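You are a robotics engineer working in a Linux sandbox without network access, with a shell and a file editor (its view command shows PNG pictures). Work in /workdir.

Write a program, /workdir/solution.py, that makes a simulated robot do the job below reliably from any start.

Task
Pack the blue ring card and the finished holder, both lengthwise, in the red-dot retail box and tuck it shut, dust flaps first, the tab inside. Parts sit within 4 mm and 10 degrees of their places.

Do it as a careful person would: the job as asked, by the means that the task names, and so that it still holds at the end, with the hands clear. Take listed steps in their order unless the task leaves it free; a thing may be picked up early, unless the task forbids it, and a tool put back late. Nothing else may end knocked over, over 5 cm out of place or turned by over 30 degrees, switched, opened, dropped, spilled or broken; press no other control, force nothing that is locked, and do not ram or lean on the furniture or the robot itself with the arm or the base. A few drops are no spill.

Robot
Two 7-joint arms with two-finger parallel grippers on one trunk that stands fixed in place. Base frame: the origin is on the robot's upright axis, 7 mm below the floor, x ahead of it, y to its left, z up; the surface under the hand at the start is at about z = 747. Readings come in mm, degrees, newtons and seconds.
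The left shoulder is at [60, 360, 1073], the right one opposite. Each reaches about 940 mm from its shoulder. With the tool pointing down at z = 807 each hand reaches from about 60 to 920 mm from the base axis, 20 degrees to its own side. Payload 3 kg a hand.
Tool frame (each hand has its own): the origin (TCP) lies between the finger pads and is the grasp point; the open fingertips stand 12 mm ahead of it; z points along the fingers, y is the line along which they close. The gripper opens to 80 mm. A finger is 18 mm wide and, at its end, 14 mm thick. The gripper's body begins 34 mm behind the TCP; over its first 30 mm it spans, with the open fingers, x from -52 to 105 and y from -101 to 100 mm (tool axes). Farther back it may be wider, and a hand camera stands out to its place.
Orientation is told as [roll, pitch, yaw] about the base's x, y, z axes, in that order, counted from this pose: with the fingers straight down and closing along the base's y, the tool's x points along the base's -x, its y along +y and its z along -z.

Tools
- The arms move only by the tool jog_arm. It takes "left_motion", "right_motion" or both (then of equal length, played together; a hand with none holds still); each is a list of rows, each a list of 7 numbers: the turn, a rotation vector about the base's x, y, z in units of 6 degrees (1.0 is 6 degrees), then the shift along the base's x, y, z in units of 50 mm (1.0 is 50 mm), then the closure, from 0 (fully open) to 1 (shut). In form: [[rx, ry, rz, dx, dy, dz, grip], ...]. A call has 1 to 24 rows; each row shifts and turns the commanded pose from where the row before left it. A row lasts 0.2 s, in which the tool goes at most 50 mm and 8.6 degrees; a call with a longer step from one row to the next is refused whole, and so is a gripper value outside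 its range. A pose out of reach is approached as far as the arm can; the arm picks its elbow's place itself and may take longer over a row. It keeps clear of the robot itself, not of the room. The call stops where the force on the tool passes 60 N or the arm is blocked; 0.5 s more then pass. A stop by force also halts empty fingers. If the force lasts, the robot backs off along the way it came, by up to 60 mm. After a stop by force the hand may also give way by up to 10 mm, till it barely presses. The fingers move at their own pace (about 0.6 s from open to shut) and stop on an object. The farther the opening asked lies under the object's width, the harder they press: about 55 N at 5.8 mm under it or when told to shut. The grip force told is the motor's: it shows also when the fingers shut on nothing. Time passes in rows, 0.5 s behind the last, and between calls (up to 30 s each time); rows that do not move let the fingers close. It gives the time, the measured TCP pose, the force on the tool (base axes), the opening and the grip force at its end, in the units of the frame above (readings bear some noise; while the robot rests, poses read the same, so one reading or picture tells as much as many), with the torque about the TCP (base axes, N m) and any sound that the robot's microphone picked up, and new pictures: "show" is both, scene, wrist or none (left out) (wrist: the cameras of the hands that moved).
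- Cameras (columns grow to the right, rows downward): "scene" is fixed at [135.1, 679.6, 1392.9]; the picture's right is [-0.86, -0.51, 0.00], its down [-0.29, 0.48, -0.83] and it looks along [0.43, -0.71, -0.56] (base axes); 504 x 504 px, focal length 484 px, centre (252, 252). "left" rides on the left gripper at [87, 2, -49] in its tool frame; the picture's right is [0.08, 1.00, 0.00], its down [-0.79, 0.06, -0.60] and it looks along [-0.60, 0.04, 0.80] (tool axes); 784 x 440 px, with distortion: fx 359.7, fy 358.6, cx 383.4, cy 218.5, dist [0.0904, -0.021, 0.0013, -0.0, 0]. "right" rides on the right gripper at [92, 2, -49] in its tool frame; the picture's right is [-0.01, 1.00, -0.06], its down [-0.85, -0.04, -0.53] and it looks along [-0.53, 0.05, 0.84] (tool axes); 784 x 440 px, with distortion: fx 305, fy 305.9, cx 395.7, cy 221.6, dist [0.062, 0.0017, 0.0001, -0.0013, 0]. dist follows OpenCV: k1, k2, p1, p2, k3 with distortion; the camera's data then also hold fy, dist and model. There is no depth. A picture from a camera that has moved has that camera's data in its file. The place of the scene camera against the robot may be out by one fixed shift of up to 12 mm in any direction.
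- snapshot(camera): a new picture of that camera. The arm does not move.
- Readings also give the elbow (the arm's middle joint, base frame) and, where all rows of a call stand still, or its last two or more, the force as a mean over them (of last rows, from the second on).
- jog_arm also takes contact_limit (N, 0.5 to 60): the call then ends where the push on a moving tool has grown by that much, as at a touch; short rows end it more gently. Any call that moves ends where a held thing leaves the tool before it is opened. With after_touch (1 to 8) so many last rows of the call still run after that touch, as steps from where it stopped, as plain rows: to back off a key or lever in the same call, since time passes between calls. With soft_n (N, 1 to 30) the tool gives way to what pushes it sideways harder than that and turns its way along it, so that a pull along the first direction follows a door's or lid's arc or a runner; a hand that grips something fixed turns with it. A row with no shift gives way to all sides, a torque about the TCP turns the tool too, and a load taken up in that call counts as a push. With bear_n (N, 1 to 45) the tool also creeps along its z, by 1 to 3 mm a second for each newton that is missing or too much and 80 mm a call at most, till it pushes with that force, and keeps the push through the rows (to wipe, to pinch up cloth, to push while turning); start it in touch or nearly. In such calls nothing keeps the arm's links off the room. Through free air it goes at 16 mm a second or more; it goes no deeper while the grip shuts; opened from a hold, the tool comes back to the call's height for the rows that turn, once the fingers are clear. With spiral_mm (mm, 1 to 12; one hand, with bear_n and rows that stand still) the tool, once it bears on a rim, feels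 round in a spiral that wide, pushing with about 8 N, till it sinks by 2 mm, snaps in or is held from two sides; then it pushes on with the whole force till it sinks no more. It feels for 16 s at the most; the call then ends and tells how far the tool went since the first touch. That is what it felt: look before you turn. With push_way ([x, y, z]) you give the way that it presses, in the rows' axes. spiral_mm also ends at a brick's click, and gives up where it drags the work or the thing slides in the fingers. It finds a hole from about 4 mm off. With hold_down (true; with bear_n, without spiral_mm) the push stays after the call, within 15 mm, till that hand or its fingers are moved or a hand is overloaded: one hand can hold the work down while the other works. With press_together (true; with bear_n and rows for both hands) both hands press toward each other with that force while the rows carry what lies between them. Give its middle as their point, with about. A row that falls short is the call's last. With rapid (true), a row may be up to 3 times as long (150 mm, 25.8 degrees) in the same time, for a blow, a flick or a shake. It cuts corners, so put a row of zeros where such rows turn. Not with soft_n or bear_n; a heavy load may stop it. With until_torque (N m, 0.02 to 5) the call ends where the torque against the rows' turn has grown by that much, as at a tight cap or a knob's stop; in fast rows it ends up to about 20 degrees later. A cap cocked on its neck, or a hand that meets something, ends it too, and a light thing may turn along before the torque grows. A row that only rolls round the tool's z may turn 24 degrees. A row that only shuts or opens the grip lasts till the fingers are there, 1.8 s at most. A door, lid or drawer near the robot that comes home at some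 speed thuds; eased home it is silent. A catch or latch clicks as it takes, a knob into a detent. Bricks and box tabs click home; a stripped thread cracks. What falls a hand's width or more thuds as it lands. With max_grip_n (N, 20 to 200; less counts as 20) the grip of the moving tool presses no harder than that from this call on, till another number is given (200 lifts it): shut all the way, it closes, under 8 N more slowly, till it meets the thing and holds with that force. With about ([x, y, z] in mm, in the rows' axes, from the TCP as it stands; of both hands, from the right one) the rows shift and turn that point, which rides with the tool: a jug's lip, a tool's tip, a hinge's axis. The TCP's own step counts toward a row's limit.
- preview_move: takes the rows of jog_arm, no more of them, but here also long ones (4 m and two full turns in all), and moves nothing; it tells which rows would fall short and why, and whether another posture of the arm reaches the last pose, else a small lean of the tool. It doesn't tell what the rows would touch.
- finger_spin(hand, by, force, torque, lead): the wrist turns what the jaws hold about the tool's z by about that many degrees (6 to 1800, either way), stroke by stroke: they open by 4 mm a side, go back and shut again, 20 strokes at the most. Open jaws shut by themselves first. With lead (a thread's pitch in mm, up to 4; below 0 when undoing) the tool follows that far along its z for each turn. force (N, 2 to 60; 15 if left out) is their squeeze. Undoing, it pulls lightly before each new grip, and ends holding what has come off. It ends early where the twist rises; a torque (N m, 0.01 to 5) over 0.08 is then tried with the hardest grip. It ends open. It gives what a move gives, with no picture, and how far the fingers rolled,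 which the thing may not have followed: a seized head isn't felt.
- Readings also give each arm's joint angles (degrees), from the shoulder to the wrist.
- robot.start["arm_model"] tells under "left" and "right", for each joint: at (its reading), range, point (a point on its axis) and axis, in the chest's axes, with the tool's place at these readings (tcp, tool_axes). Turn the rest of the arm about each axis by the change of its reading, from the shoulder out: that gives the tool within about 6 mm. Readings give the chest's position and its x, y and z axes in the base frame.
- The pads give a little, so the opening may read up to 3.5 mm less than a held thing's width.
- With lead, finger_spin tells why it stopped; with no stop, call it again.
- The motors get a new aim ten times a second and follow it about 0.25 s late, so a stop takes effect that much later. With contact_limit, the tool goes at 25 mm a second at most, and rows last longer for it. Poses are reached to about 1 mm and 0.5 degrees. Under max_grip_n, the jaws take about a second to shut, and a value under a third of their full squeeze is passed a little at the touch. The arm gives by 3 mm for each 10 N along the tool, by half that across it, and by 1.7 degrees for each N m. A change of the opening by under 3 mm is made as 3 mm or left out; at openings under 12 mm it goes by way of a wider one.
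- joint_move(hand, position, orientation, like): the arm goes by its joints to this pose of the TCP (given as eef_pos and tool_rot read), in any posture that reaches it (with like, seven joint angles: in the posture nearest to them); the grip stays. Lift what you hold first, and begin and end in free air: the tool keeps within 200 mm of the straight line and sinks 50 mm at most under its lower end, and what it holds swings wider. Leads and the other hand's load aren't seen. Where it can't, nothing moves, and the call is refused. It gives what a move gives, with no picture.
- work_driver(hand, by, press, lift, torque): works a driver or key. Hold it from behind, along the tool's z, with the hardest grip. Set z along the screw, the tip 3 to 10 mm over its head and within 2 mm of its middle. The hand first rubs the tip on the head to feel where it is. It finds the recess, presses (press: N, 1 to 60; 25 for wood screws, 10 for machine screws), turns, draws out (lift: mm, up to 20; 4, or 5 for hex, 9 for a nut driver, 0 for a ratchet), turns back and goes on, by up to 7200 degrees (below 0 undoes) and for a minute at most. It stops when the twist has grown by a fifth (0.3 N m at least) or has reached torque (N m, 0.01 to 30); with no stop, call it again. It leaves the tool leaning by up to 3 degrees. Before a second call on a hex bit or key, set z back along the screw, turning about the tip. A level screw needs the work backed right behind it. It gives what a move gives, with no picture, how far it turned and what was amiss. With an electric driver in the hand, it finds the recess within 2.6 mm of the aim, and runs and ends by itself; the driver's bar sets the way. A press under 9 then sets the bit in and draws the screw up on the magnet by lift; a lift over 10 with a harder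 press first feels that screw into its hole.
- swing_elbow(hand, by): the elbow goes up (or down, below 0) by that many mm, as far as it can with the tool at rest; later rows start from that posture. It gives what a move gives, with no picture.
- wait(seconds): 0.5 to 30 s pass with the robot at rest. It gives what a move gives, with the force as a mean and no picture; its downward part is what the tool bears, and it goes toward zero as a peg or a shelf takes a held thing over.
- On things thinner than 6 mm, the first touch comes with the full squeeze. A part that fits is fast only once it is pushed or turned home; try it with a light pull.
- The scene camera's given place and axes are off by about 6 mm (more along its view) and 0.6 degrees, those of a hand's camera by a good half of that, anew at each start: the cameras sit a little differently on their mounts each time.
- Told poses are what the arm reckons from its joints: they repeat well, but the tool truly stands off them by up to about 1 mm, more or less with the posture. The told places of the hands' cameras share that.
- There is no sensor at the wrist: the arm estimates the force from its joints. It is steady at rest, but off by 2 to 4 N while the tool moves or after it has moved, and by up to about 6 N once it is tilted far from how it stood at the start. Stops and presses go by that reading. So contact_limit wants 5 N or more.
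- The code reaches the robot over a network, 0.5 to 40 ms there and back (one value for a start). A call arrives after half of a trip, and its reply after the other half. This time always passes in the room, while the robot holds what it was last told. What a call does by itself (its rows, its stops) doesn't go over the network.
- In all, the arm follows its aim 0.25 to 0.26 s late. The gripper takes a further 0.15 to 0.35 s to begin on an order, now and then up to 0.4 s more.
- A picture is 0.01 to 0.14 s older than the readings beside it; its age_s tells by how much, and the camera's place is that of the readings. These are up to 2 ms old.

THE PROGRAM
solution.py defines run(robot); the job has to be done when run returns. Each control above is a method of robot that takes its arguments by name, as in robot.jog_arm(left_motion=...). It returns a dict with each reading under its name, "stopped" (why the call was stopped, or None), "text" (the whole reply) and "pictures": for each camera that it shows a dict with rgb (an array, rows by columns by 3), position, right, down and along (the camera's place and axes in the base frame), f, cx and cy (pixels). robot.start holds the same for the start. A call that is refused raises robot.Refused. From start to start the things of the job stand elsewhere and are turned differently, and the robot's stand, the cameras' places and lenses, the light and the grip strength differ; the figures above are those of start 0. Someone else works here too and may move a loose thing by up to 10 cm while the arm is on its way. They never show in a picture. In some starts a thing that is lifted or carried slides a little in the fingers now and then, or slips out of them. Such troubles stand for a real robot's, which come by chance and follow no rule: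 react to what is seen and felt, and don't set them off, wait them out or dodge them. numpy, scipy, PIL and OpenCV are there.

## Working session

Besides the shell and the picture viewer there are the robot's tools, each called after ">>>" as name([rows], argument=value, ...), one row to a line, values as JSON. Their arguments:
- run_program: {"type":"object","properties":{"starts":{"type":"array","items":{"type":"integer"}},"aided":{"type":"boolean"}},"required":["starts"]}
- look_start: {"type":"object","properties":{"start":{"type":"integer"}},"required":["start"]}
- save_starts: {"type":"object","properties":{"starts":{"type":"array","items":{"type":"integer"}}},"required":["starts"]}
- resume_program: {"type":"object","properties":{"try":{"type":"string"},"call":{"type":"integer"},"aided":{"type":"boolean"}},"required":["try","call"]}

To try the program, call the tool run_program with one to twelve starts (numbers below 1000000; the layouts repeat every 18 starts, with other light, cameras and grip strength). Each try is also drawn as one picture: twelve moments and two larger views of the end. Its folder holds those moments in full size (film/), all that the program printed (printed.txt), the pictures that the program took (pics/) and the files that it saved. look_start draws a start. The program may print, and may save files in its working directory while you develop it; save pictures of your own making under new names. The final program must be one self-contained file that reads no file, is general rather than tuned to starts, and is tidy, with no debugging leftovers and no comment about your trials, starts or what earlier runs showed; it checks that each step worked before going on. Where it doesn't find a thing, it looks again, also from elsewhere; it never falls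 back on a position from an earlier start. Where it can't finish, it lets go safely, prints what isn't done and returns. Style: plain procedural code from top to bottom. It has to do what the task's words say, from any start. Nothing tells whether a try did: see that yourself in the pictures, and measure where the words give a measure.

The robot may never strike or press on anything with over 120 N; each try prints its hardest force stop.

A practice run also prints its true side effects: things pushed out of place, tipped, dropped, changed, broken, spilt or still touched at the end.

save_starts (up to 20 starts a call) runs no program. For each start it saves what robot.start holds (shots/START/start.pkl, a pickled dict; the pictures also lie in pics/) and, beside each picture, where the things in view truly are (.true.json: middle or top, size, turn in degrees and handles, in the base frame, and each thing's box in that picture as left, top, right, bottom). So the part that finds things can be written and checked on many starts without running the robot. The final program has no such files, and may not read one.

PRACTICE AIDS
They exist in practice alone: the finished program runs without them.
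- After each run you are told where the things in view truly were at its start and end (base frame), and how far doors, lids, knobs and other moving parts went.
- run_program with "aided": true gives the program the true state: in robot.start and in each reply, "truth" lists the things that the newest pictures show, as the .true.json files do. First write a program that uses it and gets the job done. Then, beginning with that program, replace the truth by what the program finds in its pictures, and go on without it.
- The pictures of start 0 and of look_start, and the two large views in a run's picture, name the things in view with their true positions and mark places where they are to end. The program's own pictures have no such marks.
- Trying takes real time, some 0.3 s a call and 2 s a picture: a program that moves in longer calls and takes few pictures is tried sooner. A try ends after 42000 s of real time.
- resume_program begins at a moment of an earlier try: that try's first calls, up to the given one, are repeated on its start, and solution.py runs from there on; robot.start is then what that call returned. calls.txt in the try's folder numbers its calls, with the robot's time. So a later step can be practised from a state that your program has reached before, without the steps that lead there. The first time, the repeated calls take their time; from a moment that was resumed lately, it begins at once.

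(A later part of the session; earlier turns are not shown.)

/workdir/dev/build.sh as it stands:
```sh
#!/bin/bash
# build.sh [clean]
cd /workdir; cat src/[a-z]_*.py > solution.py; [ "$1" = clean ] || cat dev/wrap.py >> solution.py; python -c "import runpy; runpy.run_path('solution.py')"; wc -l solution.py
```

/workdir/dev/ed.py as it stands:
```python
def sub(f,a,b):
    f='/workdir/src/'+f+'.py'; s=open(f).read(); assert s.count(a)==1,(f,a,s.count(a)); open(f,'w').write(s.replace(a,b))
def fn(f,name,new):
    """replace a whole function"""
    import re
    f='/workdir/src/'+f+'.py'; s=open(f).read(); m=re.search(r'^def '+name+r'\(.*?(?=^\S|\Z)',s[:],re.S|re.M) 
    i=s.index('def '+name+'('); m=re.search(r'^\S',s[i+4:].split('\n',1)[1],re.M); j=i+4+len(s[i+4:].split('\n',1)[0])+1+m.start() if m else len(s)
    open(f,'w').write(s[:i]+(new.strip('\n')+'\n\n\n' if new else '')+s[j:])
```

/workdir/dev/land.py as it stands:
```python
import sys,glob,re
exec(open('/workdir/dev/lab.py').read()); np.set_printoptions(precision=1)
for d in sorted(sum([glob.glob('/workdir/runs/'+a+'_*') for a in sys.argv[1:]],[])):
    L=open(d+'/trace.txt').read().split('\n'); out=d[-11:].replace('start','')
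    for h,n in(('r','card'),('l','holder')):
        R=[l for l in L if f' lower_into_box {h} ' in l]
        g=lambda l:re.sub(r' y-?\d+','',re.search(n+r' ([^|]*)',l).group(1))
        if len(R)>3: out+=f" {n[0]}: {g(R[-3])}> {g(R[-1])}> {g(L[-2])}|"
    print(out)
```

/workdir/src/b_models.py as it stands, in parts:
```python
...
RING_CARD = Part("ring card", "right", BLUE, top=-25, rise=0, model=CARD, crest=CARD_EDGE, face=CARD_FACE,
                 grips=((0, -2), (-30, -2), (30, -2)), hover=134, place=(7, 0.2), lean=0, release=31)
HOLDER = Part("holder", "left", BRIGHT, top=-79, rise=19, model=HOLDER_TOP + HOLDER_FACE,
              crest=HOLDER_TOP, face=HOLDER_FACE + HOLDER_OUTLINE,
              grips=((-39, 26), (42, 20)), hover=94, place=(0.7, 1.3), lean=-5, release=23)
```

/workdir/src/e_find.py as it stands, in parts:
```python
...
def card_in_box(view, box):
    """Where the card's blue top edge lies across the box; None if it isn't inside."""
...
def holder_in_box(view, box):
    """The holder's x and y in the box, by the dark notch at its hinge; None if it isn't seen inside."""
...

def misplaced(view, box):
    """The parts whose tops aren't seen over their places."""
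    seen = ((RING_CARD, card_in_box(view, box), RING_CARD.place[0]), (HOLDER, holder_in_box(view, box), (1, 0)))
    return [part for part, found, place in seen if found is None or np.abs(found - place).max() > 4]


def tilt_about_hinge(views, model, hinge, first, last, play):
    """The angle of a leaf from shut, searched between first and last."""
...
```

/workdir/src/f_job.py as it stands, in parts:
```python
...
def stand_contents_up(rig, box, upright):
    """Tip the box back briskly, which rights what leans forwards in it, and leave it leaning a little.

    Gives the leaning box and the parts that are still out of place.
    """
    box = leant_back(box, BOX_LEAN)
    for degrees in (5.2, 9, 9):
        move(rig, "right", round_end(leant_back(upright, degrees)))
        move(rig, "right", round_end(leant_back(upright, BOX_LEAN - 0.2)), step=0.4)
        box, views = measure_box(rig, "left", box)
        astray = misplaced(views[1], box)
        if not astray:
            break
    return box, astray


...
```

>>> run_program(starts=[107,108,109,110,111,112,113,114,115,116,117,118], aided=true)

```text
start 107: the program ran to its end; ended at 460 s after 335 calls; force stops 0; side effects: none; picture: runs/053_start107/film.png
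truly, at the start (base frame, mm): ring card middle [411.0, -168.0, 804.0], turned 96.0 degrees; finished holder middle [378.0, 210.0, 781.0], turned 46.0 degrees; red-dot retail box right dust flap middle [492.0, -44.0, 882.0], turned to 92.0 degrees (shut 0.0, open 90.0); red-dot retail box tuck tab middle [497.0, 33.0, 901.0], turned to 20.0 degrees (shut 90.0, open 22.0); red-dot retail box lid middle [496.0, 33.0, 885.0], turned to 100.0 degrees (shut 0.0, open 110.0); red-dot retail box middle [483.0, 32.0, 816.0], turned -84.0 degrees; orange-sealed box middle [657.0, 463.0, 814.0], turned -105.0 degrees; blue-sealed box middle [601.0, 480.0, 814.0], turned -105.0 degrees; red-sealed box middle [545.0, 493.0, 814.0], turned -105.0 degrees; packing pallet middle [446.0, 28.0, 771.0], turned -84.0 degrees; retail box leaflet middle [757.0, 21.0, 879.0], turned -84.0 degrees; ribbed foam stand middle [573.0, 487.0, 763.0], turned -105.0 degrees
truly, at the end (base frame, mm): red-dot retail box lid middle [484.0, 32.0, 875.0], turned to -0.0 degrees (shut 0.0, open 110.0); red-dot retail box middle [483.0, 31.0, 816.0], turned -84.0 degrees; packing pallet middle [446.0, 28.0, 771.0], turned -84.0 degrees; retail box leaflet middle [757.0, 21.0, 879.0], turned -84.0 degrees
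truly, parts that move: red-dot retail box right dust flap turns from 0 (shut) to 90 (open) degrees: 92 at the start, 0.3 to 92 on the way, 0.8 at the end; red-dot retail box tuck tab turns from 90 (shut) to 22 (open) degrees: 20 at the start, -0 to 119.2 on the way, 87.8 at the end; red-dot retail box lid turns from 0 (shut) to 110 (open) degrees: 100 at the start, -0 to 175 on the way, -0 at the end; red-dot retail box left dust flap turns from 0 (shut) to 90 (open) degrees: 92 at the start, -0 to 92 on the way, 0.8 at the end
The card and the holder are packed, and the box is tucked shut.

start 108: the program ran to its end; ended at 428 s after 322 calls; force stops 0; side effects: none; picture: runs/053_start108/film.png
truly, at the start (base frame, mm): ring card middle [456.0, -157.0, 808.0], turned 90.0 degrees; finished holder middle [442.0, 237.0, 784.0], turned -142.0 degrees; red-dot retail box right dust flap middle [554.0, -35.0, 890.0], turned to 92.0 degrees (shut 0.0, open 90.0); red-dot retail box tuck tab middle [567.0, 45.0, 910.0], turned to 20.0 degrees (shut 90.0, open 22.0); red-dot retail box lid middle [567.0, 45.0, 893.0], turned to 100.0 degrees (shut 0.0, open 110.0); red-dot retail box left dust flap middle [553.0, 126.0, 890.0], turned to 92.0 degrees (shut 0.0, open 90.0); red-dot retail box middle [553.0, 45.0, 820.0], turned -90.0 degrees; packing pallet middle [514.0, 45.0, 772.0], turned -90.0 degrees
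truly, at the end (base frame, mm): red-dot retail box lid middle [553.0, 44.0, 882.0], turned to -0.0 degrees (shut 0.0, open 110.0); red-dot retail box middle [553.0, 44.0, 820.0], turned -89.0 degrees; packing pallet middle [514.0, 45.0, 772.0], turned -90.0 degrees; retail box leaflet middle [845.0, 101.0, 879.0], turned -103.0 degrees
truly, parts that move: red-dot retail box right dust flap turns from 0 (shut) to 90 (open) degrees: 92 at the start, -0 to 92 on the way, 0.9 at the end; red-dot retail box tuck tab turns from 90 (shut) to 22 (open) degrees: 20 at the start, -0 to 120.9 on the way, 87.9 at the end; red-dot retail box lid turns from 0 (shut) to 110 (open) degrees: 100 at the start, -0 to 175 on the way, -0 at the end; red-dot retail box left dust flap turns from 0 (shut) to 90 (open) degrees: 92 at the start, -0 to 92 on the way, 0.9 at the end
The card and the holder are packed, and the box is tucked shut.

start 109: the program ran to its end; ended at 439 s after 334 calls; force stops 0; side effects: none; picture: runs/053_start109/film.png
truly, at the start (base frame, mm): ring card middle [414.0, -111.0, 794.0], turned 85.0 degrees; finished holder middle [443.0, 254.0, 771.0], turned 19.0 degrees; red-dot retail box right dust flap middle [518.0, -5.0, 872.0], turned to 92.0 degrees (shut 0.0, open 90.0); red-dot retail box tuck tab middle [538.0, 69.0, 891.0], turned to 20.0 degrees (shut 90.0, open 22.0); green-sealed box middle [614.0, 495.0, 804.0], turned -85.0 degrees; red-sealed box middle [672.0, 498.0, 804.0], turned -85.0 degrees; red-dot retail box lid middle [537.0, 69.0, 875.0], turned to 100.0 degrees (shut 0.0, open 110.0); blue-sealed box middle [729.0, 506.0, 804.0], turned -85.0 degrees; orange-sealed box middle [787.0,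 509.0, 804.0], turned -85.0 degrees; ribbed foam stand middle [701.0, 503.0, 753.0], turned -85.0 degrees; red-dot retail box middle [524.0, 70.0, 806.0], turned -95.0 degrees; retail box leaflet middle [806.0, 43.0, 869.0], turned -99.0 degrees; packing pallet middle [487.0, 74.0, 761.0], turned -95.0 degrees
truly, at the end (base frame, mm): red-dot retail box lid middle [525.0, 70.0, 865.0], turned to -0.0 degrees (shut 0.0, open 110.0); red-dot retail box right dust flap middle [518.0, 3.0, 863.0], turned to 0.9 degrees (shut 0.0, open 90.0); red-dot retail box middle [524.0, 70.0, 806.0], turned -95.0 degrees; packing pallet middle [487.0, 74.0, 761.0], turned -95.0 degrees; retail box leaflet middle [806.0, 43.0, 869.0], turned -99.0 degrees
truly, parts that move: red-dot retail box right dust flap turns from 0 (shut) to 90 (open) degrees: 92 at the start, -0 to 92 on the way, 0.9 at the end; red-dot retail box tuck tab turns from 90 (shut) to 22 (open) degrees: 20 at the start, -0 to 119.1 on the way, 87.8 at the end; red-dot retail box lid turns from 0 (shut) to 110 (open) degrees: 100 at the start, -0 to 175 on the way, -0 at the end; red-dot retail box left dust flap turns from 0 (shut) to 90 (open) degrees: 92 at the start, -0 to 92 on the way, 0.9 at the end
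The card and the holder are packed, and the box is tucked shut.

start 110: the program ran to its end; ended at 422 s after 322 calls; force stops 0; side effects: none; picture: runs/053_start110/film.png
truly, at the start (base frame, mm): ring card middle [427.0, -253.0, 811.0], turned 88.0 degrees; finished holder middle [419.0, 149.0, 786.0], turned 7.0 degrees; red-dot retail box left dust flap middle [537.0, 30.0, 894.0], turned to 92.0 degrees (shut 0.0, open 90.0); red-dot retail box tuck tab middle [548.0, -52.0, 915.0], turned to 20.0 degrees (shut 90.0, open 22.0); red-dot retail box lid middle [547.0, -52.0, 897.0], turned to 100.0 degrees (shut 0.0, open 110.0); red-dot retail box right dust flap middle [531.0, -134.0, 894.0], turned to 92.0 degrees (shut 0.0, open 90.0); green-sealed box middle [663.0, 443.0, 816.0], turned -108.0 degrees; red-sealed box middle [718.0, 424.0, 816.0], turned -108.0 degrees; red-dot retail box middle [534.0, -52.0, 823.0], turned -92.0 degrees; blue-sealed box middle [774.0, 408.0, 816.0], turned -108.0 degrees; orange-sealed box middle [828.0, 389.0, 816.0], turned -108.0 degrees; ribbed foam stand middle [746.0, 417.0, 766.0], turned -108.0 degrees
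truly, at the end (base frame, mm): red-dot retail box lid middle [534.0, -53.0, 886.0], turned to -0.0 degrees (shut 0.0, open 110.0); red-dot retail box right dust flap middle [531.0, -125.0, 885.0], turned to 0.9 degrees (shut 0.0, open 90.0); red-dot retail box middle [533.0, -53.0, 823.0], turned -92.0 degrees; packing pallet middle [494.0, -51.0, 775.0], turned -92.0 degrees; retail box leaflet middle [829.0, -66.0, 881.0], turned -101.0 degrees
truly, parts that move: red-dot retail box left dust flap turns from 0 (shut) to 90 (open) degrees: 92 at the start, -0 to 92 on the way, 0.9 at the end; red-dot retail box tuck tab turns from 90 (shut) to 22 (open) degrees: 20 at the start, 0.1 to 115.2 on the way, 87.9 at the end; red-dot retail box lid turns from 0 (shut) to 110 (open) degrees: 100 at the start, -0 to 175 on the way, -0 at the end; red-dot retail box right dust flap turns from 0 (shut) to 90 (open) degrees: 92 at the start, -0 to 92 on the way, 0.9 at the end; export carton right bottom flap turns from 90 (shut) to 0 (open) degrees: -0 at the start, -0 to -0 on the way, -0 at the end
The card and the holder are packed, and the box is tucked shut.

start 111: the program ran to its end; ended at 432 s after 323 calls; force stops 0; side effects: none; picture: runs/053_start111/film.png
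truly, at the start (base frame, mm): ring card middle [398.0, -226.0, 799.0], turned 93.0 degrees; finished holder middle [365.0, 147.0, 776.0], turned 170.0 degrees; red-dot retail box tuck tab middle [498.0, -27.0, 898.0], turned to 20.0 degrees (shut 90.0, open 22.0); red-dot retail box lid middle [497.0, -27.0, 881.0], turned to 100.0 degrees (shut 0.0, open 110.0); green-sealed box middle [624.0, 380.0, 808.0], turned -47.0 degrees; red-dot retail box right dust flap middle [488.0, -106.0, 878.0], turned to 92.0 degrees (shut 0.0, open 90.0); red-sealed box middle [668.0, 418.0, 808.0], turned -47.0 degrees; red-dot retail box middle [484.0, -28.0, 811.0], turned -87.0 degrees; blue-sealed box middle [708.0, 459.0, 808.0], turned -47.0 degrees; retail box leaflet middle [736.0, -140.0, 873.0], turned -85.0 degrees; ribbed foam stand middle [687.0, 439.0, 757.0], turned -47.0 degrees; packing pallet middle [447.0, -30.0, 765.0], turned -87.0 degrees; orange-sealed box middle [752.0, 498.0, 808.0], turned -47.0 degrees
truly, at the end (base frame, mm): red-dot retail box lid middle [485.0, -28.0, 871.0], turned to -0.0 degrees (shut 0.0, open 110.0); red-dot retail box right dust flap middle [487.0, -97.0, 870.0], turned to 0.8 degrees (shut 0.0, open 90.0); red-dot retail box middle [484.0, -28.0, 811.0], turned -87.0 degrees; packing pallet middle [447.0, -30.0, 765.0], turned -87.0 degrees; retail box leaflet middle [736.0, -140.0, 873.0], turned -85.0 degrees
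truly, parts that move: red-dot retail box tuck tab turns from 90 (shut) to 22 (open) degrees: 20 at the start, -0 to 119.8 on the way, 87.8 at the end; red-dot retail box lid turns from 0 (shut) to 110 (open) degrees: 100 at the start, -0 to 175 on the way, -0 at the end; red-dot retail box right dust flap turns from 0 (shut) to 90 (open) degrees: 92 at the start, 0.4 to 92 on the way, 0.8 at the end; red-dot retail box left dust flap turns from 0 (shut) to 90 (open) degrees: 92 at the start, -0 to 92 on the way, 0.8 at the end; export carton right bottom flap turns from 90 (shut) to 0 (open) degrees: -0 at the start, -0 to -0 on the way, -0 at the end
The card and the holder are packed, and the box is tucked shut.

start 112: the program ran to its end; ended at 428 s after 323 calls; force stops 0; side effects: none; picture: runs/053_start112/film.png
truly, at the start (base frame, mm): ring card middle [454.0, -299.0, 809.0], turned 85.0 degrees; finished holder middle [478.0, 82.0, 784.0], turned 171.0 degrees; red-dot retail box left dust flap middle [580.0, -26.0, 891.0], turned to 92.0 degrees (shut 0.0, open 90.0); red-dot retail box tuck tab middle [586.0, -108.0, 912.0], turned to 20.0 degrees (shut 90.0, open 22.0); red-dot retail box right dust flap middle [564.0, -187.0, 891.0], turned to 92.0 degrees (shut 0.0, open 90.0); red-dot retail box lid middle [585.0, -108.0, 894.0], turned to 100.0 degrees (shut 0.0, open 110.0); red-dot retail box middle [572.0, -107.0, 821.0], turned -95.0 degrees; packing pallet middle [532.0, -103.0, 773.0], turned -95.0 degrees
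truly, at the end (base frame, mm): red-dot retail box lid middle [572.0, -106.0, 884.0], turned to -0.0 degrees (shut 0.0, open 110.0); red-dot retail box right dust flap middle [565.0, -178.0, 882.0], turned to 0.9 degrees (shut 0.0, open 90.0); red-dot retail box middle [571.0, -106.0, 821.0], turned -95.0 degrees; packing pallet middle [532.0, -103.0, 773.0], turned -95.0 degrees; retail box leaflet middle [857.0, -105.0, 880.0], turned -107.0 degrees
truly, parts that move: red-dot retail box left dust flap turns from 0 (shut) to 90 (open) degrees: 92 at the start, -0 to 92 on the way, 0.9 at the end; red-dot retail box tuck tab turns from 90 (shut) to 22 (open) degrees: 20 at the start, -0 to 125 on the way, 88 at the end; red-dot retail box right dust flap turns from 0 (shut) to 90 (open) degrees: 92 at the start, -0 to 92 on the way, 0.9 at the end; red-dot retail box lid turns from 0 (shut) to 110 (open) degrees: 100 at the start, -0 to 175 on the way, -0 at the end
The card and the holder are packed, and the box is tucked shut.

start 113: the program ran to its end; ended at 417 s after 322 calls; force stops 0; side effects: none; picture: runs/053_start113/film.png
truly, at the start (base frame, mm): ring card middle [400.0, -262.0, 805.0], turned 90.0 degrees; finished holder middle [404.0, 107.0, 782.0], turned 6.0 degrees; red-dot retail box right dust flap middle [494.0, -145.0, 884.0], turned to 92.0 degrees (shut 0.0, open 90.0); red-dot retail box left dust flap middle [493.0, 9.0, 884.0], turned to 92.0 degrees (shut 0.0, open 90.0); red-dot retail box tuck tab middle [507.0, -68.0, 903.0], turned to 20.0 degrees (shut 90.0, open 22.0); red-dot retail box lid middle [506.0, -68.0, 887.0], turned to 100.0 degrees (shut 0.0, open 110.0); red-dot retail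 box middle [493.0, -68.0, 817.0], turned -90.0 degrees; green-sealed box middle [573.0, 362.0, 814.0], turned -95.0 degrees; red-sealed box middle [631.0, 355.0, 814.0], turned -95.0 degrees; packing pallet middle [455.0, -68.0, 771.0], turned -90.0 degrees; blue-sealed box middle [689.0, 352.0, 814.0], turned -95.0 degrees; orange-sealed box middle [747.0, 345.0, 814.0], turned -95.0 degrees; retail box leaflet middle [754.0, -126.0, 879.0], turned -82.0 degrees; ribbed foam stand middle [660.0, 354.0, 764.0], turned -95.0 degrees
truly, at the end (base frame, mm): red-dot retail box lid middle [493.0, -68.0, 877.0], turned to -0.0 degrees (shut 0.0, open 110.0); red-dot retail box tuck tab middle [483.0, -69.0, 870.0], turned to 87.8 degrees (shut 90.0, open 22.0); red-dot retail box right dust flap middle [494.0, -137.0, 875.0], turned to 0.9 degrees (shut 0.0, open 90.0); red-dot retail box middle [493.0, -68.0, 817.0], turned -89.0 degrees; packing pallet middle [455.0, -68.0, 771.0], turned -90.0 degrees; retail box leaflet middle [754.0, -126.0, 879.0], turned -82.0 degrees
truly, parts that move: red-dot retail box right dust flap turns from 0 (shut) to 90 (open) degrees: 92 at the start, -0 to 92 on the way, 0.9 at the end; red-dot retail box left dust flap turns from 0 (shut) to 90 (open) degrees: 92 at the start, -0 to 92 on the way, 0.9 at the end; red-dot retail box tuck tab turns from 90 (shut) to 22 (open) degrees: 20 at the start, -0 to 114.7 on the way, 87.8 at the end; red-dot retail box lid turns from 0 (shut) to 110 (open) degrees: 100 at the start, -0 to 175 on the way, -0 at the end; export carton right bottom flap turns from 90 (shut) to 0 (open) degrees: -0 at the start, -0 to -0 on the way, -0 at the end; export carton back bottom flap turns from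 90 (shut) to 0 (open) degrees: 0 at the start, 0 to 0 on the way, 0 at the end
The card and the holder are packed, and the box is tucked shut.

start 114: the program ran to its end; ended at 423 s after 322 calls; force stops 0; side effects: none; picture: runs/053_start114/film.png
truly, at the start (base frame, mm): ring card middle [489.0, -220.0, 799.0], turned 94.0 degrees; finished holder middle [481.0, 159.0, 775.0], turned -25.0 degrees; green-sealed box middle [622.0, 416.0, 807.0], turned -97.0 degrees; red-sealed box middle [680.0, 407.0, 807.0], turned -97.0 degrees; red-dot retail box left dust flap middle [568.0, 58.0, 878.0], turned to 92.0 degrees (shut 0.0, open 90.0); red-dot retail box right dust flap middle [577.0, -97.0, 878.0], turned to 92.0 degrees (shut 0.0, open 90.0); blue-sealed box middle [738.0, 402.0, 807.0], turned -97.0 degrees; orange-sealed box middle [795.0, 393.0, 807.0], turned -97.0 degrees; red-dot retail box tuck tab middle [586.0, -19.0, 897.0], turned to 20.0 degrees (shut 90.0, open 22.0); ribbed foam stand middle [709.0, 405.0, 757.0], turned -97.0 degrees; red-dot retail box lid middle [585.0, -19.0, 881.0], turned to 100.0 degrees (shut 0.0, open 110.0); red-dot retail box middle [572.0, -20.0, 811.0], turned -86.0 degrees; packing pallet middle [534.0, -22.0, 765.0], turned -86.0 degrees; retail box leaflet middle [864.0, 37.0, 873.0], turned -92.0 degrees
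truly, at the end (base frame, mm): red-dot retail box lid middle [572.0, -19.0, 871.0], turned to -0.0 degrees (shut 0.0, open 110.0); red-dot retail box middle [571.0, -20.0, 811.0], turned -86.0 degrees; packing pallet middle [534.0, -22.0, 765.0], turned -86.0 degrees; retail box leaflet middle [864.0, 37.0, 873.0], turned -92.0 degrees
truly, parts that move: red-dot retail box left dust flap turns from 0 (shut) to 90 (open) degrees: 92 at the start, -0 to 92 on the way, 0.8 at the end; red-dot retail box right dust flap turns from 0 (shut) to 90 (open) degrees: 92 at the start, -0 to 92 on the way, 0.8 at the end; red-dot retail box tuck tab turns from 90 (shut) to 22 (open) degrees: 20 at the start, 2.8 to 118.3 on the way, 87.8 at the end; red-dot retail box lid turns from 0 (shut) to 110 (open) degrees: 100 at the start, -0 to 175 on the way, -0 at the end
The card and the holder are packed, and the box is tucked shut.

start 115: the program ran to its end; ended at 422 s after 322 calls; force stops 0; side effects: none; picture: runs/053_start115/film.png
truly, at the start (base frame, mm): ring card middle [440.0, -191.0, 792.0], turned 89.0 degrees; finished holder middle [450.0, 192.0, 771.0], turned -91.0 degrees; red-dot retail box left dust flap middle [542.0, 78.0, 871.0], turned to 92.0 degrees (shut 0.0, open 90.0); red-dot retail box tuck tab middle [553.0, 0.0, 891.0], turned to 20.0 degrees (shut 90.0, open 22.0); red-dot retail box lid middle [553.0, 0.0, 874.0], turned to 100.0 degrees (shut 0.0, open 110.0); red-dot retail box right dust flap middle [538.0, -77.0, 871.0], turned to 92.0 degrees (shut 0.0, open 90.0); red-dot retail box middle [540.0, 0.0, 804.0], turned -91.0 degrees; green-sealed box middle [653.0, 463.0, 801.0], turned -79.0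 degrees; packing pallet middle [502.0, 1.0, 758.0], turned -91.0 degrees; red-sealed box middle [710.0, 472.0, 801.0], turned -79.0 degrees; retail box leaflet middle [826.0, 68.0, 866.0], turned -84.0 degrees; blue-sealed box middle [767.0, 484.0, 801.0], turned -79.0 degrees; ribbed foam stand middle [739.0, 479.0, 751.0], turned -79.0 degrees
truly, at the end (base frame, mm): red-dot retail box lid middle [540.0, 0.0, 864.0], turned to -0.0 degrees (shut 0.0, open 110.0); red-dot retail box right dust flap middle [537.0, -69.0, 862.0], turned to 0.9 degrees (shut 0.0, open 90.0); red-dot retail box middle [539.0, 0.0, 804.0], turned -91.0 degrees; packing pallet middle [502.0, 1.0, 758.0], turned -91.0 degrees; retail box leaflet middle [826.0, 68.0, 866.0], turned -84.0 degrees
truly, parts that move: red-dot retail box left dust flap turns from 0 (shut) to 90 (open) degrees: 92 at the start, -0 to 92 on the way, 0.9 at the end; red-dot retail box tuck tab turns from 90 (shut) to 22 (open) degrees: 20 at the start, 0.6 to 119.8 on the way, 87.8 at the end; red-dot retail box lid turns from 0 (shut) to 110 (open) degrees: 100 at the start, -0 to 175 on the way, -0 at the end; red-dot retail box right dust flap turns from 0 (shut) to 90 (open) degrees: 92 at the start, -0 to 92 on the way, 0.9 at the end
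The card and the holder are packed, and the box is tucked shut.

start 116: the program ran to its end; ended at 421 s after 322 calls; force stops 0; side effects: none; picture: runs/053_start116/film.png
truly, at the start (base frame, mm): ring card middle [485.0, -308.0, 793.0], turned 84.0 degrees; finished holder middle [524.0, 84.0, 768.0], turned -1.0 degrees; red-dot retail box right dust flap middle [596.0, -195.0, 876.0], turned to 92.0 degrees (shut 0.0, open 90.0); red-dot retail box tuck tab middle [618.0, -116.0, 897.0], turned to 20.0 degrees (shut 90.0, open 22.0); red-dot retail box lid middle [618.0, -115.0, 879.0], turned to 100.0 degrees (shut 0.0, open 110.0); red-dot retail box left dust flap middle [613.0, -33.0, 876.0], turned to 92.0 degrees (shut 0.0, open 90.0); red-dot retail box middle [604.0, -114.0, 805.0], turned -96.0 degrees; green-sealed box middle [699.0, 314.0, 798.0], turned -101.0 degrees; red-sealed box middle [756.0, 301.0, 798.0], turned -101.0 degrees; packing pallet middle [564.0, -110.0, 757.0], turned -96.0 degrees; blue-sealed box middle [813.0, 293.0, 798.0], turned -101.0 degrees; retail box leaflet middle [844.0, -183.0, 864.0], turned -97.0 degrees; orange-sealed box middle [870.0, 280.0, 798.0], turned -101.0 degrees; ribbed foam stand middle [785.0, 298.0, 748.0], turned -101.0 degrees
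truly, at the end (base frame, mm): red-dot retail box lid middle [604.0, -114.0, 868.0], turned to -0.0 degrees (shut 0.0, open 110.0); red-dot retail box right dust flap middle [597.0, -187.0, 867.0], turned to 0.8 degrees (shut 0.0, open 90.0); red-dot retail box middle [603.0, -114.0, 805.0], turned -96.0 degrees; packing pallet middle [564.0, -110.0, 757.0], turned -96.0 degrees; retail box leaflet middle [844.0, -183.0, 864.0], turned -97.0 degrees
truly, parts that move: red-dot retail box right dust flap turns from 0 (shut) to 90 (open) degrees: 92 at the start, -0 to 92 on the way, 0.8 at the end; red-dot retail box tuck tab turns from 90 (shut) to 22 (open) degrees: 20 at the start, -0 to 112.6 on the way, 87.9 at the end; red-dot retail box lid turns from 0 (shut) to 110 (open) degrees: 100 at the start, -0 to 175 on the way, -0 at the end; red-dot retail box left dust flap turns from 0 (shut) to 90 (open) degrees: 92 at the start, -0 to 92 on the way, 0.8 at the end
The card and the holder are packed, and the box is tucked shut.

start 117: the program ran to its end; ended at 455 s after 346 calls; force stops 0; side effects: none; picture: runs/053_start117/film.png
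truly, at the start (base frame, mm): ring card middle [415.0, -178.0, 794.0], turned 88.0 degrees; finished holder middle [438.0, 194.0, 773.0], turned -90.0 degrees; red-dot retail box left dust flap middle [533.0, 83.0, 873.0], turned to 92.0 degrees (shut 0.0, open 90.0); red-dot retail box right dust flap middle [534.0, -71.0, 873.0], turned to 92.0 degrees (shut 0.0, open 90.0); green-sealed box middle [634.0, 381.0, 803.0], turned -37.0 degrees; red-dot retail box tuck tab middle [547.0, 6.0, 892.0], turned to 20.0 degrees (shut 90.0, open 22.0); red-dot retail box lid middle [546.0, 6.0, 875.0], turned to 100.0 degrees (shut 0.0, open 110.0); red-sealed box middle [671.0, 426.0, 803.0], turned -37.0 degrees; red-dot retail box middle [533.0, 6.0, 806.0], turned -90.0 degrees; blue-sealed box middle [704.0, 473.0, 803.0], turned -37.0 degrees; ribbed foam stand middle [687.0, 450.0, 753.0], turned -37.0 degrees; packing pallet middle [496.0, 6.0, 760.0], turned -90.0 degrees; orange-sealed box middle [741.0, 518.0, 803.0], turned -37.0 degrees; retail box leaflet middle [832.0, -35.0, 868.0], turned -83.0 degrees
truly, at the end (base frame, mm): red-dot retail box lid middle [537.0, 6.0, 865.0], turned to -0.0 degrees (shut 0.0, open 110.0); red-dot retail box right dust flap middle [537.0, -63.0, 864.0], turned to 0.9 degrees (shut 0.0, open 90.0); red-dot retail box middle [536.0, 6.0, 806.0], turned -89.0 degrees; packing pallet middle [498.0, 5.0, 760.0], turned -90.0 degrees; retail box leaflet middle [832.0, -35.0, 868.0], turned -83.0 degrees; green-sealed box middle [634.0, 381.0, 803.0], turned -37.0 degrees
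truly, parts that move: red-dot retail box left dust flap turns from 0 (shut) to 90 (open) degrees: 92 at the start, -0 to 92 on the way, 0.9 at the end; red-dot retail box right dust flap turns from 0 (shut) to 90 (open) degrees: 92 at the start, -0 to 92 on the way, 0.9 at the end; red-dot retail box tuck tab turns from 90 (shut) to 22 (open) degrees: 20 at the start, -0 to 119.9 on the way, 88.2 at the end; red-dot retail box lid turns from 0 (shut) to 110 (open) degrees: 100 at the start, -0 to 175 on the way, -0 at the end
The card and the holder are packed, and the box is tucked shut.
Not done: the holder was not seen within 4 mm of its place.

start 118: the program ran to its end; ended at 283 s after 235 calls; force stops 0; side effects: none; picture: runs/053_start118/film.png
truly, at the start (base frame, mm): ring card middle [444.0, -207.0, 807.0], turned 93.0 degrees; finished holder middle [432.0, 168.0, 784.0], turned -15.0 degrees; red-dot retail box left dust flap middle [529.0, 77.0, 889.0], turned to 92.0 degrees (shut 0.0, open 90.0); red-dot retail box tuck tab middle [546.0, -2.0, 909.0], turned to 20.0 degrees (shut 90.0, open 22.0); red-dot retail box lid middle [545.0, -3.0, 892.0], turned to 100.0 degrees (shut 0.0, open 110.0); red-dot retail box right dust flap middle [536.0, -83.0, 889.0], turned to 92.0 degrees (shut 0.0, open 90.0); red-dot retail box middle [532.0, -3.0, 820.0], turned -87.0 degrees; retail box leaflet middle [800.0, 32.0, 880.0], turned -77.0 degrees; packing pallet middle [493.0, -5.0, 772.0], turned -87.0 degrees; green-sealed box middle [619.0, 508.0, 814.0], turned -99.0 degrees; red-sealed box middle [676.0, 496.0, 814.0], turned -99.0 degrees; blue-sealed box middle [733.0, 489.0, 814.0], turned -99.0 degrees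; orange-sealed box middle [790.0, 478.0, 814.0], turned -99.0 degrees; ribbed foam stand middle [705.0, 494.0, 764.0], turned -99.0 degrees
truly, at the end (base frame, mm): ring card middle [446.0, -94.0, 780.0], turned 101.0 degrees; finished holder middle [432.0, 168.0, 784.0], turned -15.0 degrees; red-dot retail box right dust flap middle [535.0, -83.0, 889.0], turned to 91.4 degrees (shut 0.0, open 90.0); red-dot retail box tuck tab middle [563.0, -2.0, 900.0], turned to 11.5 degrees (shut 90.0, open 22.0); red-dot retail box lid middle [551.0, -2.0, 888.0], turned to 139.4 degrees (shut 0.0, open 110.0); red-dot retail box left dust flap middle [528.0, 76.0, 889.0], turned to 91.4 degrees (shut 0.0, open 90.0); red-dot retail box middle [531.0, -3.0, 820.0], turned -87.0 degrees; green-sealed box middle [619.0, 508.0, 814.0], turned -99.0 degrees; packing pallet middle [493.0, -5.0, 772.0], turned -87.0 degrees; red-sealed box middle [676.0, 496.0, 814.0], turned -99.0 degrees
truly, parts that move: red-dot retail box left dust flap turns from 0 (shut) to 90 (open) degrees: 92 at the start, 91.4 to 92 on the way, 91.4 at the end; red-dot retail box tuck tab turns from 90 (shut) to 22 (open) degrees: 20 at the start, -0 to 20 on the way, 11.5 at the end; red-dot retail box lid turns from 0 (shut) to 110 (open) degrees: 100 at the start, 100 to 175 on the way, 139.4 at the end; red-dot retail box right dust flap turns from 0 (shut) to 90 (open) degrees: 92 at the start, 91.4 to 92 on the way, 91.4 at the end
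Looking again: stopped in row 3 (right hand): the held thing left the tool; the commanded pose is now the measured one.
Looking again: stopped in row 11 (right hand): the held thing left the tool; the commanded pose is now the measured one.
Stopped: the ring card was not found standing. Not done: pack the ring card, pack the holder, fold the dust flaps, tuck the box shut.
```

```bash
cd /workdir; python dev/land.py 053 | cut -c1-220; grep -v "^ " runs/053_start117/log.txt | cut -c1-170 | sed -n '8,26p'
```

```text
53_107 c: 7.0,-0.8,44 t0 h1 > -0.1,-1.0,-9 t8 h-0 > 6.9,-1.7,-9 t0 h1 | h: -0.1,-1.0,50 t90 h18 > -3.2,-1.7,-32 t99 h8 > -0.1,-1.0,-32 t91 h8 |
53_108 c: 7.0,1.0,45 t0 h1 > 7.0,1.0,-9 t0 h1 > 7.0,1.9,-9 t0 h1 | h: 0.0,2.0,56 t90 h11 > 0.0,1.0,-33 t91 h8 > 0.0,3.0,-33 t90 h8 |
53_109 c: 4.9,1.5,44 t0 h2 > 5.8,2.6,-9 t1 h-0 > 6.9,1.6,-9 t0 h-0 | h: 0.8,2.1,53 t90 h12 > -5.2,1.5,-32 t96 h8 > -2.1,0.8,-32 t90 h8 |
53_110 c: 7.0,1.3,44 t0 h1 > 7.0,1.3,-9 t0 h0 > 7.0,1.2,-9 t0 h0 | h: 1.0,1.0,57 t90 h12 > 0.0,0.0,-34 t91 h8 > 1.0,1.0,-34 t90 h8 |
53_111 c: 6.0,-1.2,45 t0 h0 > 6.0,-1.2,-9 t1 h0 > 6.9,-1.4,-9 t0 h-1 | h: -1.0,1.0,54 t90 h11 > -1.0,1.0,-32 t91 h7 > -0.9,1.0,-32 t90 h7 |
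53_112 c: 6.0,0.5,40 t0 h0 > 6.1,-0.5,-9 t0 h0 > 7.1,-0.4,-9 t0 h0 | h: 1.0,0.1,56 t90 h12 > 0.1,-1.0,-34 t90 h8 > 1.0,0.1,-34 t90 h8 |
53_113 c: 7.0,-0.0,44 t0 h1 > 7.0,-0.0,-9 t0 h-0 > 7.0,-0.1,-9 t0 h-0 | h: 0.0,0.0,67 t90 h11 > -0.0,-1.0,-32 t91 h7 > -0.0,-1.0,-32 t90 h7 |
53_114 c: 7.0,-0.4,44 t0 h1 > 8.0,0.5,-9 t0 h0 > 8.1,1.5,-9 t0 h0 | h: 1.1,1.9,53 t90 h12 > 2.3,3.9,-33 t90 h8 > 2.3,3.9,-33 t90 h8 |
53_115 c: 6.0,0.1,46 t0 h0 > 6.1,-2.9,-9 t0 h-1 > 7.0,-1.9,-9 t0 h-1 | h: 0.0,0.0,53 t90 h14 > -4.0,-1.1,-32 t98 h7 > -1.0,-0.0,-32 t90 h7 |
53_116 c: 7.1,-0.2,46 t0 h1 > 7.1,-0.2,-9 t0 h0 > 8.1,-0.2,-9 t0 h0 | h: 0.8,2.1,56 t90 h12 > 0.9,1.1,-33 t90 h7 > 1.9,1.2,-33 t90 h7 |
53_117 c: 7.0,0.0,43 t0 h-0 > 7.0,0.0,-9 t0 h-0 > 8.0,0.9,-9 t0 h-0 | h: 2.0,1.0,53 t90 h11 > -3.0,1.0,-32 t100 h7 > 2.0,2.0,-32 t90 h7 |
53_118
166 card_in_box 7.0 box t0 | card 7.0,0.0,-9 t0 y-180 h-0 | holder -94.0,188.0,-33 t90 y0 h0 | L92 R92 lid 139 tab 11
191 pick  box t0 | card 7.0,0.0,-9 t0 y-180 h-0 | holder -93.0,188.0,-33 t89 y0 h0 | L92 R92 lid 139 tab 11
197 measure_held  box t0 | card 8.0,0.0,-9 t0 y-180 h-0 | holder -2.0,-1.0,123 t90 y0 h17 | L92 R92 lid 139 tab 11
203 lower_into_box - box t0 | card 0.0,0.0,-9 t10 y-180 h-1 | holder -3.0,1.0,-32 t100 y0 h7 | L91 R91 lid 139 tab 12
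220 fold_flap - box t0 | card 0.0,0.0,-9 t10 y-180 h-1 | holder -3.0,0.0,-32 t100 y0 h7 | L42 R91 lid 139 tab 12
228 fold_flap - box t0 | card -1.0,0.0,-9 t10 y-180 h-1 | holder -4.0,0.0,-32 t100 y0 h7 | L42 R42 lid 138 tab 12
243 steady_box - box t0 | card -1.0,0.0,-9 t10 y-180 h-1 | holder -4.0,0.0,-32 t100 y0 h7 | L42 R42 lid 138 tab 12
254 card_in_box -7.0 box t2 | card -0.0,-1.0,-9 t8 y-180 h-0 | holder -4.0,0.0,-32 t99 y0 h7 | L42 R42 lid 137 tab 13
254 holder_in_box - box t2 | card -0.0,-1.0,-9 t8 y-180 h-0 | holder -4.0,0.0,-32 t99 y0 h7 | L42 R42 lid 137 tab 13
266 card_in_box 8.5 box t1 | card 7.0,-0.0,-9 t1 y-180 h-0 | holder 2.0,1.0,-32 t89 y0 h7 | L42 R42 lid 135 tab 13
266 holder_in_box [5.6 0.9] box t1 | card 7.0,-0.0,-9 t1 y-180 h-0 | holder 2.0,1.0,-32 t89 y0 h7 | L42 R42 lid 135 tab 13
278 card_in_box 8.5 box t0 | card 7.0,1.0,-9 t0 y-180 h-0 | holder 2.0,2.0,-32 t90 y0 h7 | L43 R42 lid 134 tab 14
278 holder_in_box [5.6 1.9] box t0 | card 7.0,1.0,-9 t0 y-180 h-0 | holder 2.0,2.0,-32 t90 y0 h7 | L43 R42 lid 134 tab 14
278 stand_contents_up  box t0 | card 7.0,1.0,-9 t0 y-180 h-0 | holder 2.0,2.0,-32 t90 y0 h7 | L43 R42 lid 134 tab 14
290 inspect_lid [[13.9, 0.0, 33.5], None] box t0 | card 7.0,0.9,-9 t0 y-180 h-0 | holder 2.0,2.0,-32 t90 y-1 h7 | L43 R42 lid 105 tab 16
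290 stand_lid_up [13.9  0.  33.5] box t0 | card 7.0,0.9,-9 t0 y-180 h-0 | holder 2.0,2.0,-32 t90 y-1 h7 | L43 R42 lid 105 tab 16
306 inspect_lid [None, 15.1] box t0 | card 8.0,1.0,-9 t0 y-180 h-0 | holder 3.0,2.0,-32 t90 y0 h7 | L11 R11 lid 19 tab 103
310 press_lid - box t0 | card 8.0,1.0,-9 t0 y-180 h-0 | holder 3.0,2.0,-32 t90 y0 h7 | L1 R1 lid -0 tab 89
319 inspect_lid [None, -3.3] box t0 | card 8.0,1.0,-9 t0 y-180 h-0 | holder 3.0,2.0,-32 t90 y0 h7 | L1 R1 lid -0 tab 89
```

```bash
cd /workdir && for r in 053_start118 052_start98 052_start99 047_start60; do echo $r; grep -B3 -A1 "left the tool" runs/$r/trace.txt | sed 's/#.*//' | sed -E 's/\| holder.*tab [0-9]+//; s/the commanded.*//' | cut -c1-200; done; grep -l "left the tool" runs/0[2-5]*/printed.txt
```

```text
053_start118
133 159.1 pick r [ 446.1 -209.3  852.3] [-0.1  0.3 92.6] 29.5 [ 0.6 -1.3 -0.7] box t0 | card -97.3,-199.3,-13 t0 y-180 h-0    
134 160.0 pick r [ 444.3 -206.9  854.6] [ 0.  -0.2 92.9] 29.5 [-0.4 -1.1 -0.8] box t0 | card -97.3,-199.3,-13 t0 y-180 h-0    
135 161.1 pick r [ 444.3 -207.   854.5] [ 0.  -0.2 92.9] 4.3 [-0.4 -0.4 -0.2] box t0 | card -97.3,-199.3,-13 t0 y-180 h-0    
136 162.3 lower_into_box r [ 443.9 -207.3  894.3] [ 0.  -0.2 92.9] 0.0 [-0.4 -0.9 -1.1] box t0 | card -96.3,-198.3,-13 t1 y-180 h-0   stopped in row 3 (right hand): the held thing left the tool; 
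137 164.2 set_down r [ 444.1 -207.2  894.3] [ 0.  -0.2 92.9] 12.0 [-0.1 -0.6 -1.1] box t0 | card -97.3,-199.3,-13 t0 y-180 h-0    
--
176 206.5 pick r [ 443.8 -206.3  854.1] [ 0.   0.1 92.7] 29.7 [ 1.1 -1.2 -0.5] box t0 | card -97.3,-199.3,-13 t0 y-180 h-0    
177 207.6 pick r [ 443.9 -206.3  854.1] [ 0.   0.1 92.8] 4.3 [ 1.2 -1.  -0.3] box t0 | card -97.3,-199.3,-13 t0 y-180 h-0    
178 208.7 lower_into_box r [ 444.2 -206.4  894.4] [ 0.   0.1 92.7] 4.3 [ 0.1 -0.7 -0.4] box t0 | card -97.3,-199.3,28 t0 y-180 h1    
179 211.4 bring_over_box r [ 509.9  -55.9 1029.9] [ 0.   0.1 92.7] 0.0 [-0.4 -0.7 -1.6] box t0 | card -64.7,-90.8,-16 t25 y-180 h-7  thud stopped in row 11 (right hand): the held thing left the tool; 
180 213.3 set_down r [ 509.8  -55.8 1030.4] [ 0.   0.2 92.7] 12.0 [ 0.1 -1.2 -1.3] box t0 | card -89.5,-86.5,-40 t88 y-172 h-55    
052_start98
134 157.1 pick r [ 484.7 -307.   840.6] [ 0.  -0.1 84.3] 29.7 [-1.1 -0.6  0.6] box t0 | card -97.7,-204.0,-12 t0 y-180 h0    
135 158.4 pick r [ 484.7 -306.9  840.7] [ 0.  -0.1 84.3] 4.4 [-1.4 -0.5  0.6] box t0 | card -97.7,-204.0,-12 t0 y-180 h0    
136 159.6 lower_into_box r [ 485.3 -307.6  880.4] [ 0.  -0.1 84.3] 4.4 [-1.  0.  0.] box t0 | card -97.6,-205.0,28 t0 y-180 h0    
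137 162.3 bring_over_box r [ 567.3 -178.1 1016.1] [ 0.1  0.  84.3] 0.0 [-1.2  0.3  0.4] box t0 | card -59.7,-113.7,-12 t7 y-180 h0  thud stopped in row 11 (right hand): the held thing left the tool; 
138 164.2 set_down r [ 567.1 -178.3 1016.2] [ 0.1  0.  84.3] 12.1 [-1.1 -0.2 -0.2] box t0 | card -98.0,-112.6,-35 t90 y-180 h-46    
052_start99
134 156.4 pick r [ 414.5 -177.8  838.7] [ 0.  -0.3 88.4] 30.2 [ 0.4 -0.9  0.7] box t0 | card -117.0,-184.0,-12 t0 y178 h-0    
135 157.5 pick r [ 414.5 -177.8  838.8] [ 0.  -0.4 88.4] 4.1 [ 0.3 -1.   0.9] box t0 | card -117.0,-184.0,-12 t0 y178 h-0    
136 158.6 lower_into_box r [ 414.4 -178.2  878.5] [ 0.  -0.3 88.4] 4.1 [ 0.2 -0.4 -0.2] box t0 | card -118.0,-184.0,28 t0 y178 h-0    
137 159.5 bring_over_box r [ 415.  -177.9  949.1] [-0.1 -0.4 88.4] 0.0 [-0.2 -0.8 -1.3] box t0 | card -118.0,-184.0,-12 t0 y178 h-0   stopped in row 3 (right hand): the held thing left the tool; 
138 161.4 set_down r [ 414.9 -177.5  948.9] [ 0.  -0.4 88.4] 11.9 [-0.2 -0.6 -1.6] box t0 | card -117.0,-184.0,-12 t1 y178 h-0    
047_start60
134 155.8 pick r [ 489.5 -219.7  843.5] [ 0.1 -0.3 93.8] 29.9 [-1.3  0.6  1.1] box t0 | card -94.0,-194.0,-12 t0 y-179 h0    
135 157.2 pick r [ 489.5 -219.7  843.5] [ 0.1 -0.3 93.8] 3.9 [-1.1  0.5  1.1] box t0 | card -94.0,-194.0,-12 t0 y-179 h0    
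136 158.3 lower_into_box r [ 489.2 -220.2  883.6] [ 0.2 -0.3 93.8] 3.9 [ 0.3  1.9 -0.2] box t0 | card -94.1,-195.0,28 t0 y-179 h-1    
137 159.7 bring_over_box r [ 489.6 -220.4 1007.3] [ 0.2 -0.3 93.8] 0.0 [-0.5  1.5  0.1] box t0 | card -84.0,-193.6,4 t13 y-179 h-2   stopped in row 5 (right hand): the held thing left the tool; 
138 161.6 set_down r [ 489.6 -220.3 1007.4] [ 0.1 -0.3 93.8] 12.0 [-0.6  1.4  0.2] box t0 | card -94.0,-194.0,-12 t0 y-179 h0    
runs/025_start32/printed.txt
runs/033_start32/printed.txt
runs/047_start60/printed.txt
runs/052_start98/printed.txt
runs/052_start99/printed.txt
runs/053_start118/printed.txt
```

```bash
cd /workdir && python - <<'E'
exec(open('/workdir/dev/ed.py').read())
fn('e_find','misplaced','''def misplaced(view, box):
    """The parts that aren't seen standing in their places."""
    card, holder = card_in_box(view, box), holder_in_box(view, box)
    checks = ((RING_CARD, card is not None and card > 3),
              (HOLDER, holder is not None and holder[0] > -3 and abs(holder[1]) <= 4))
    return [part for part, in_place in checks if not in_place]
''')
sub('f_job','for degrees in (5.2, 9, 9):','for degrees in (5.2, 7.8, 9.5):')
sub('b_models','place=(0.7, 1.3)','place=(0.3, 0.7)')
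E
dev/build.sh
```

```text
1005 solution.py
```

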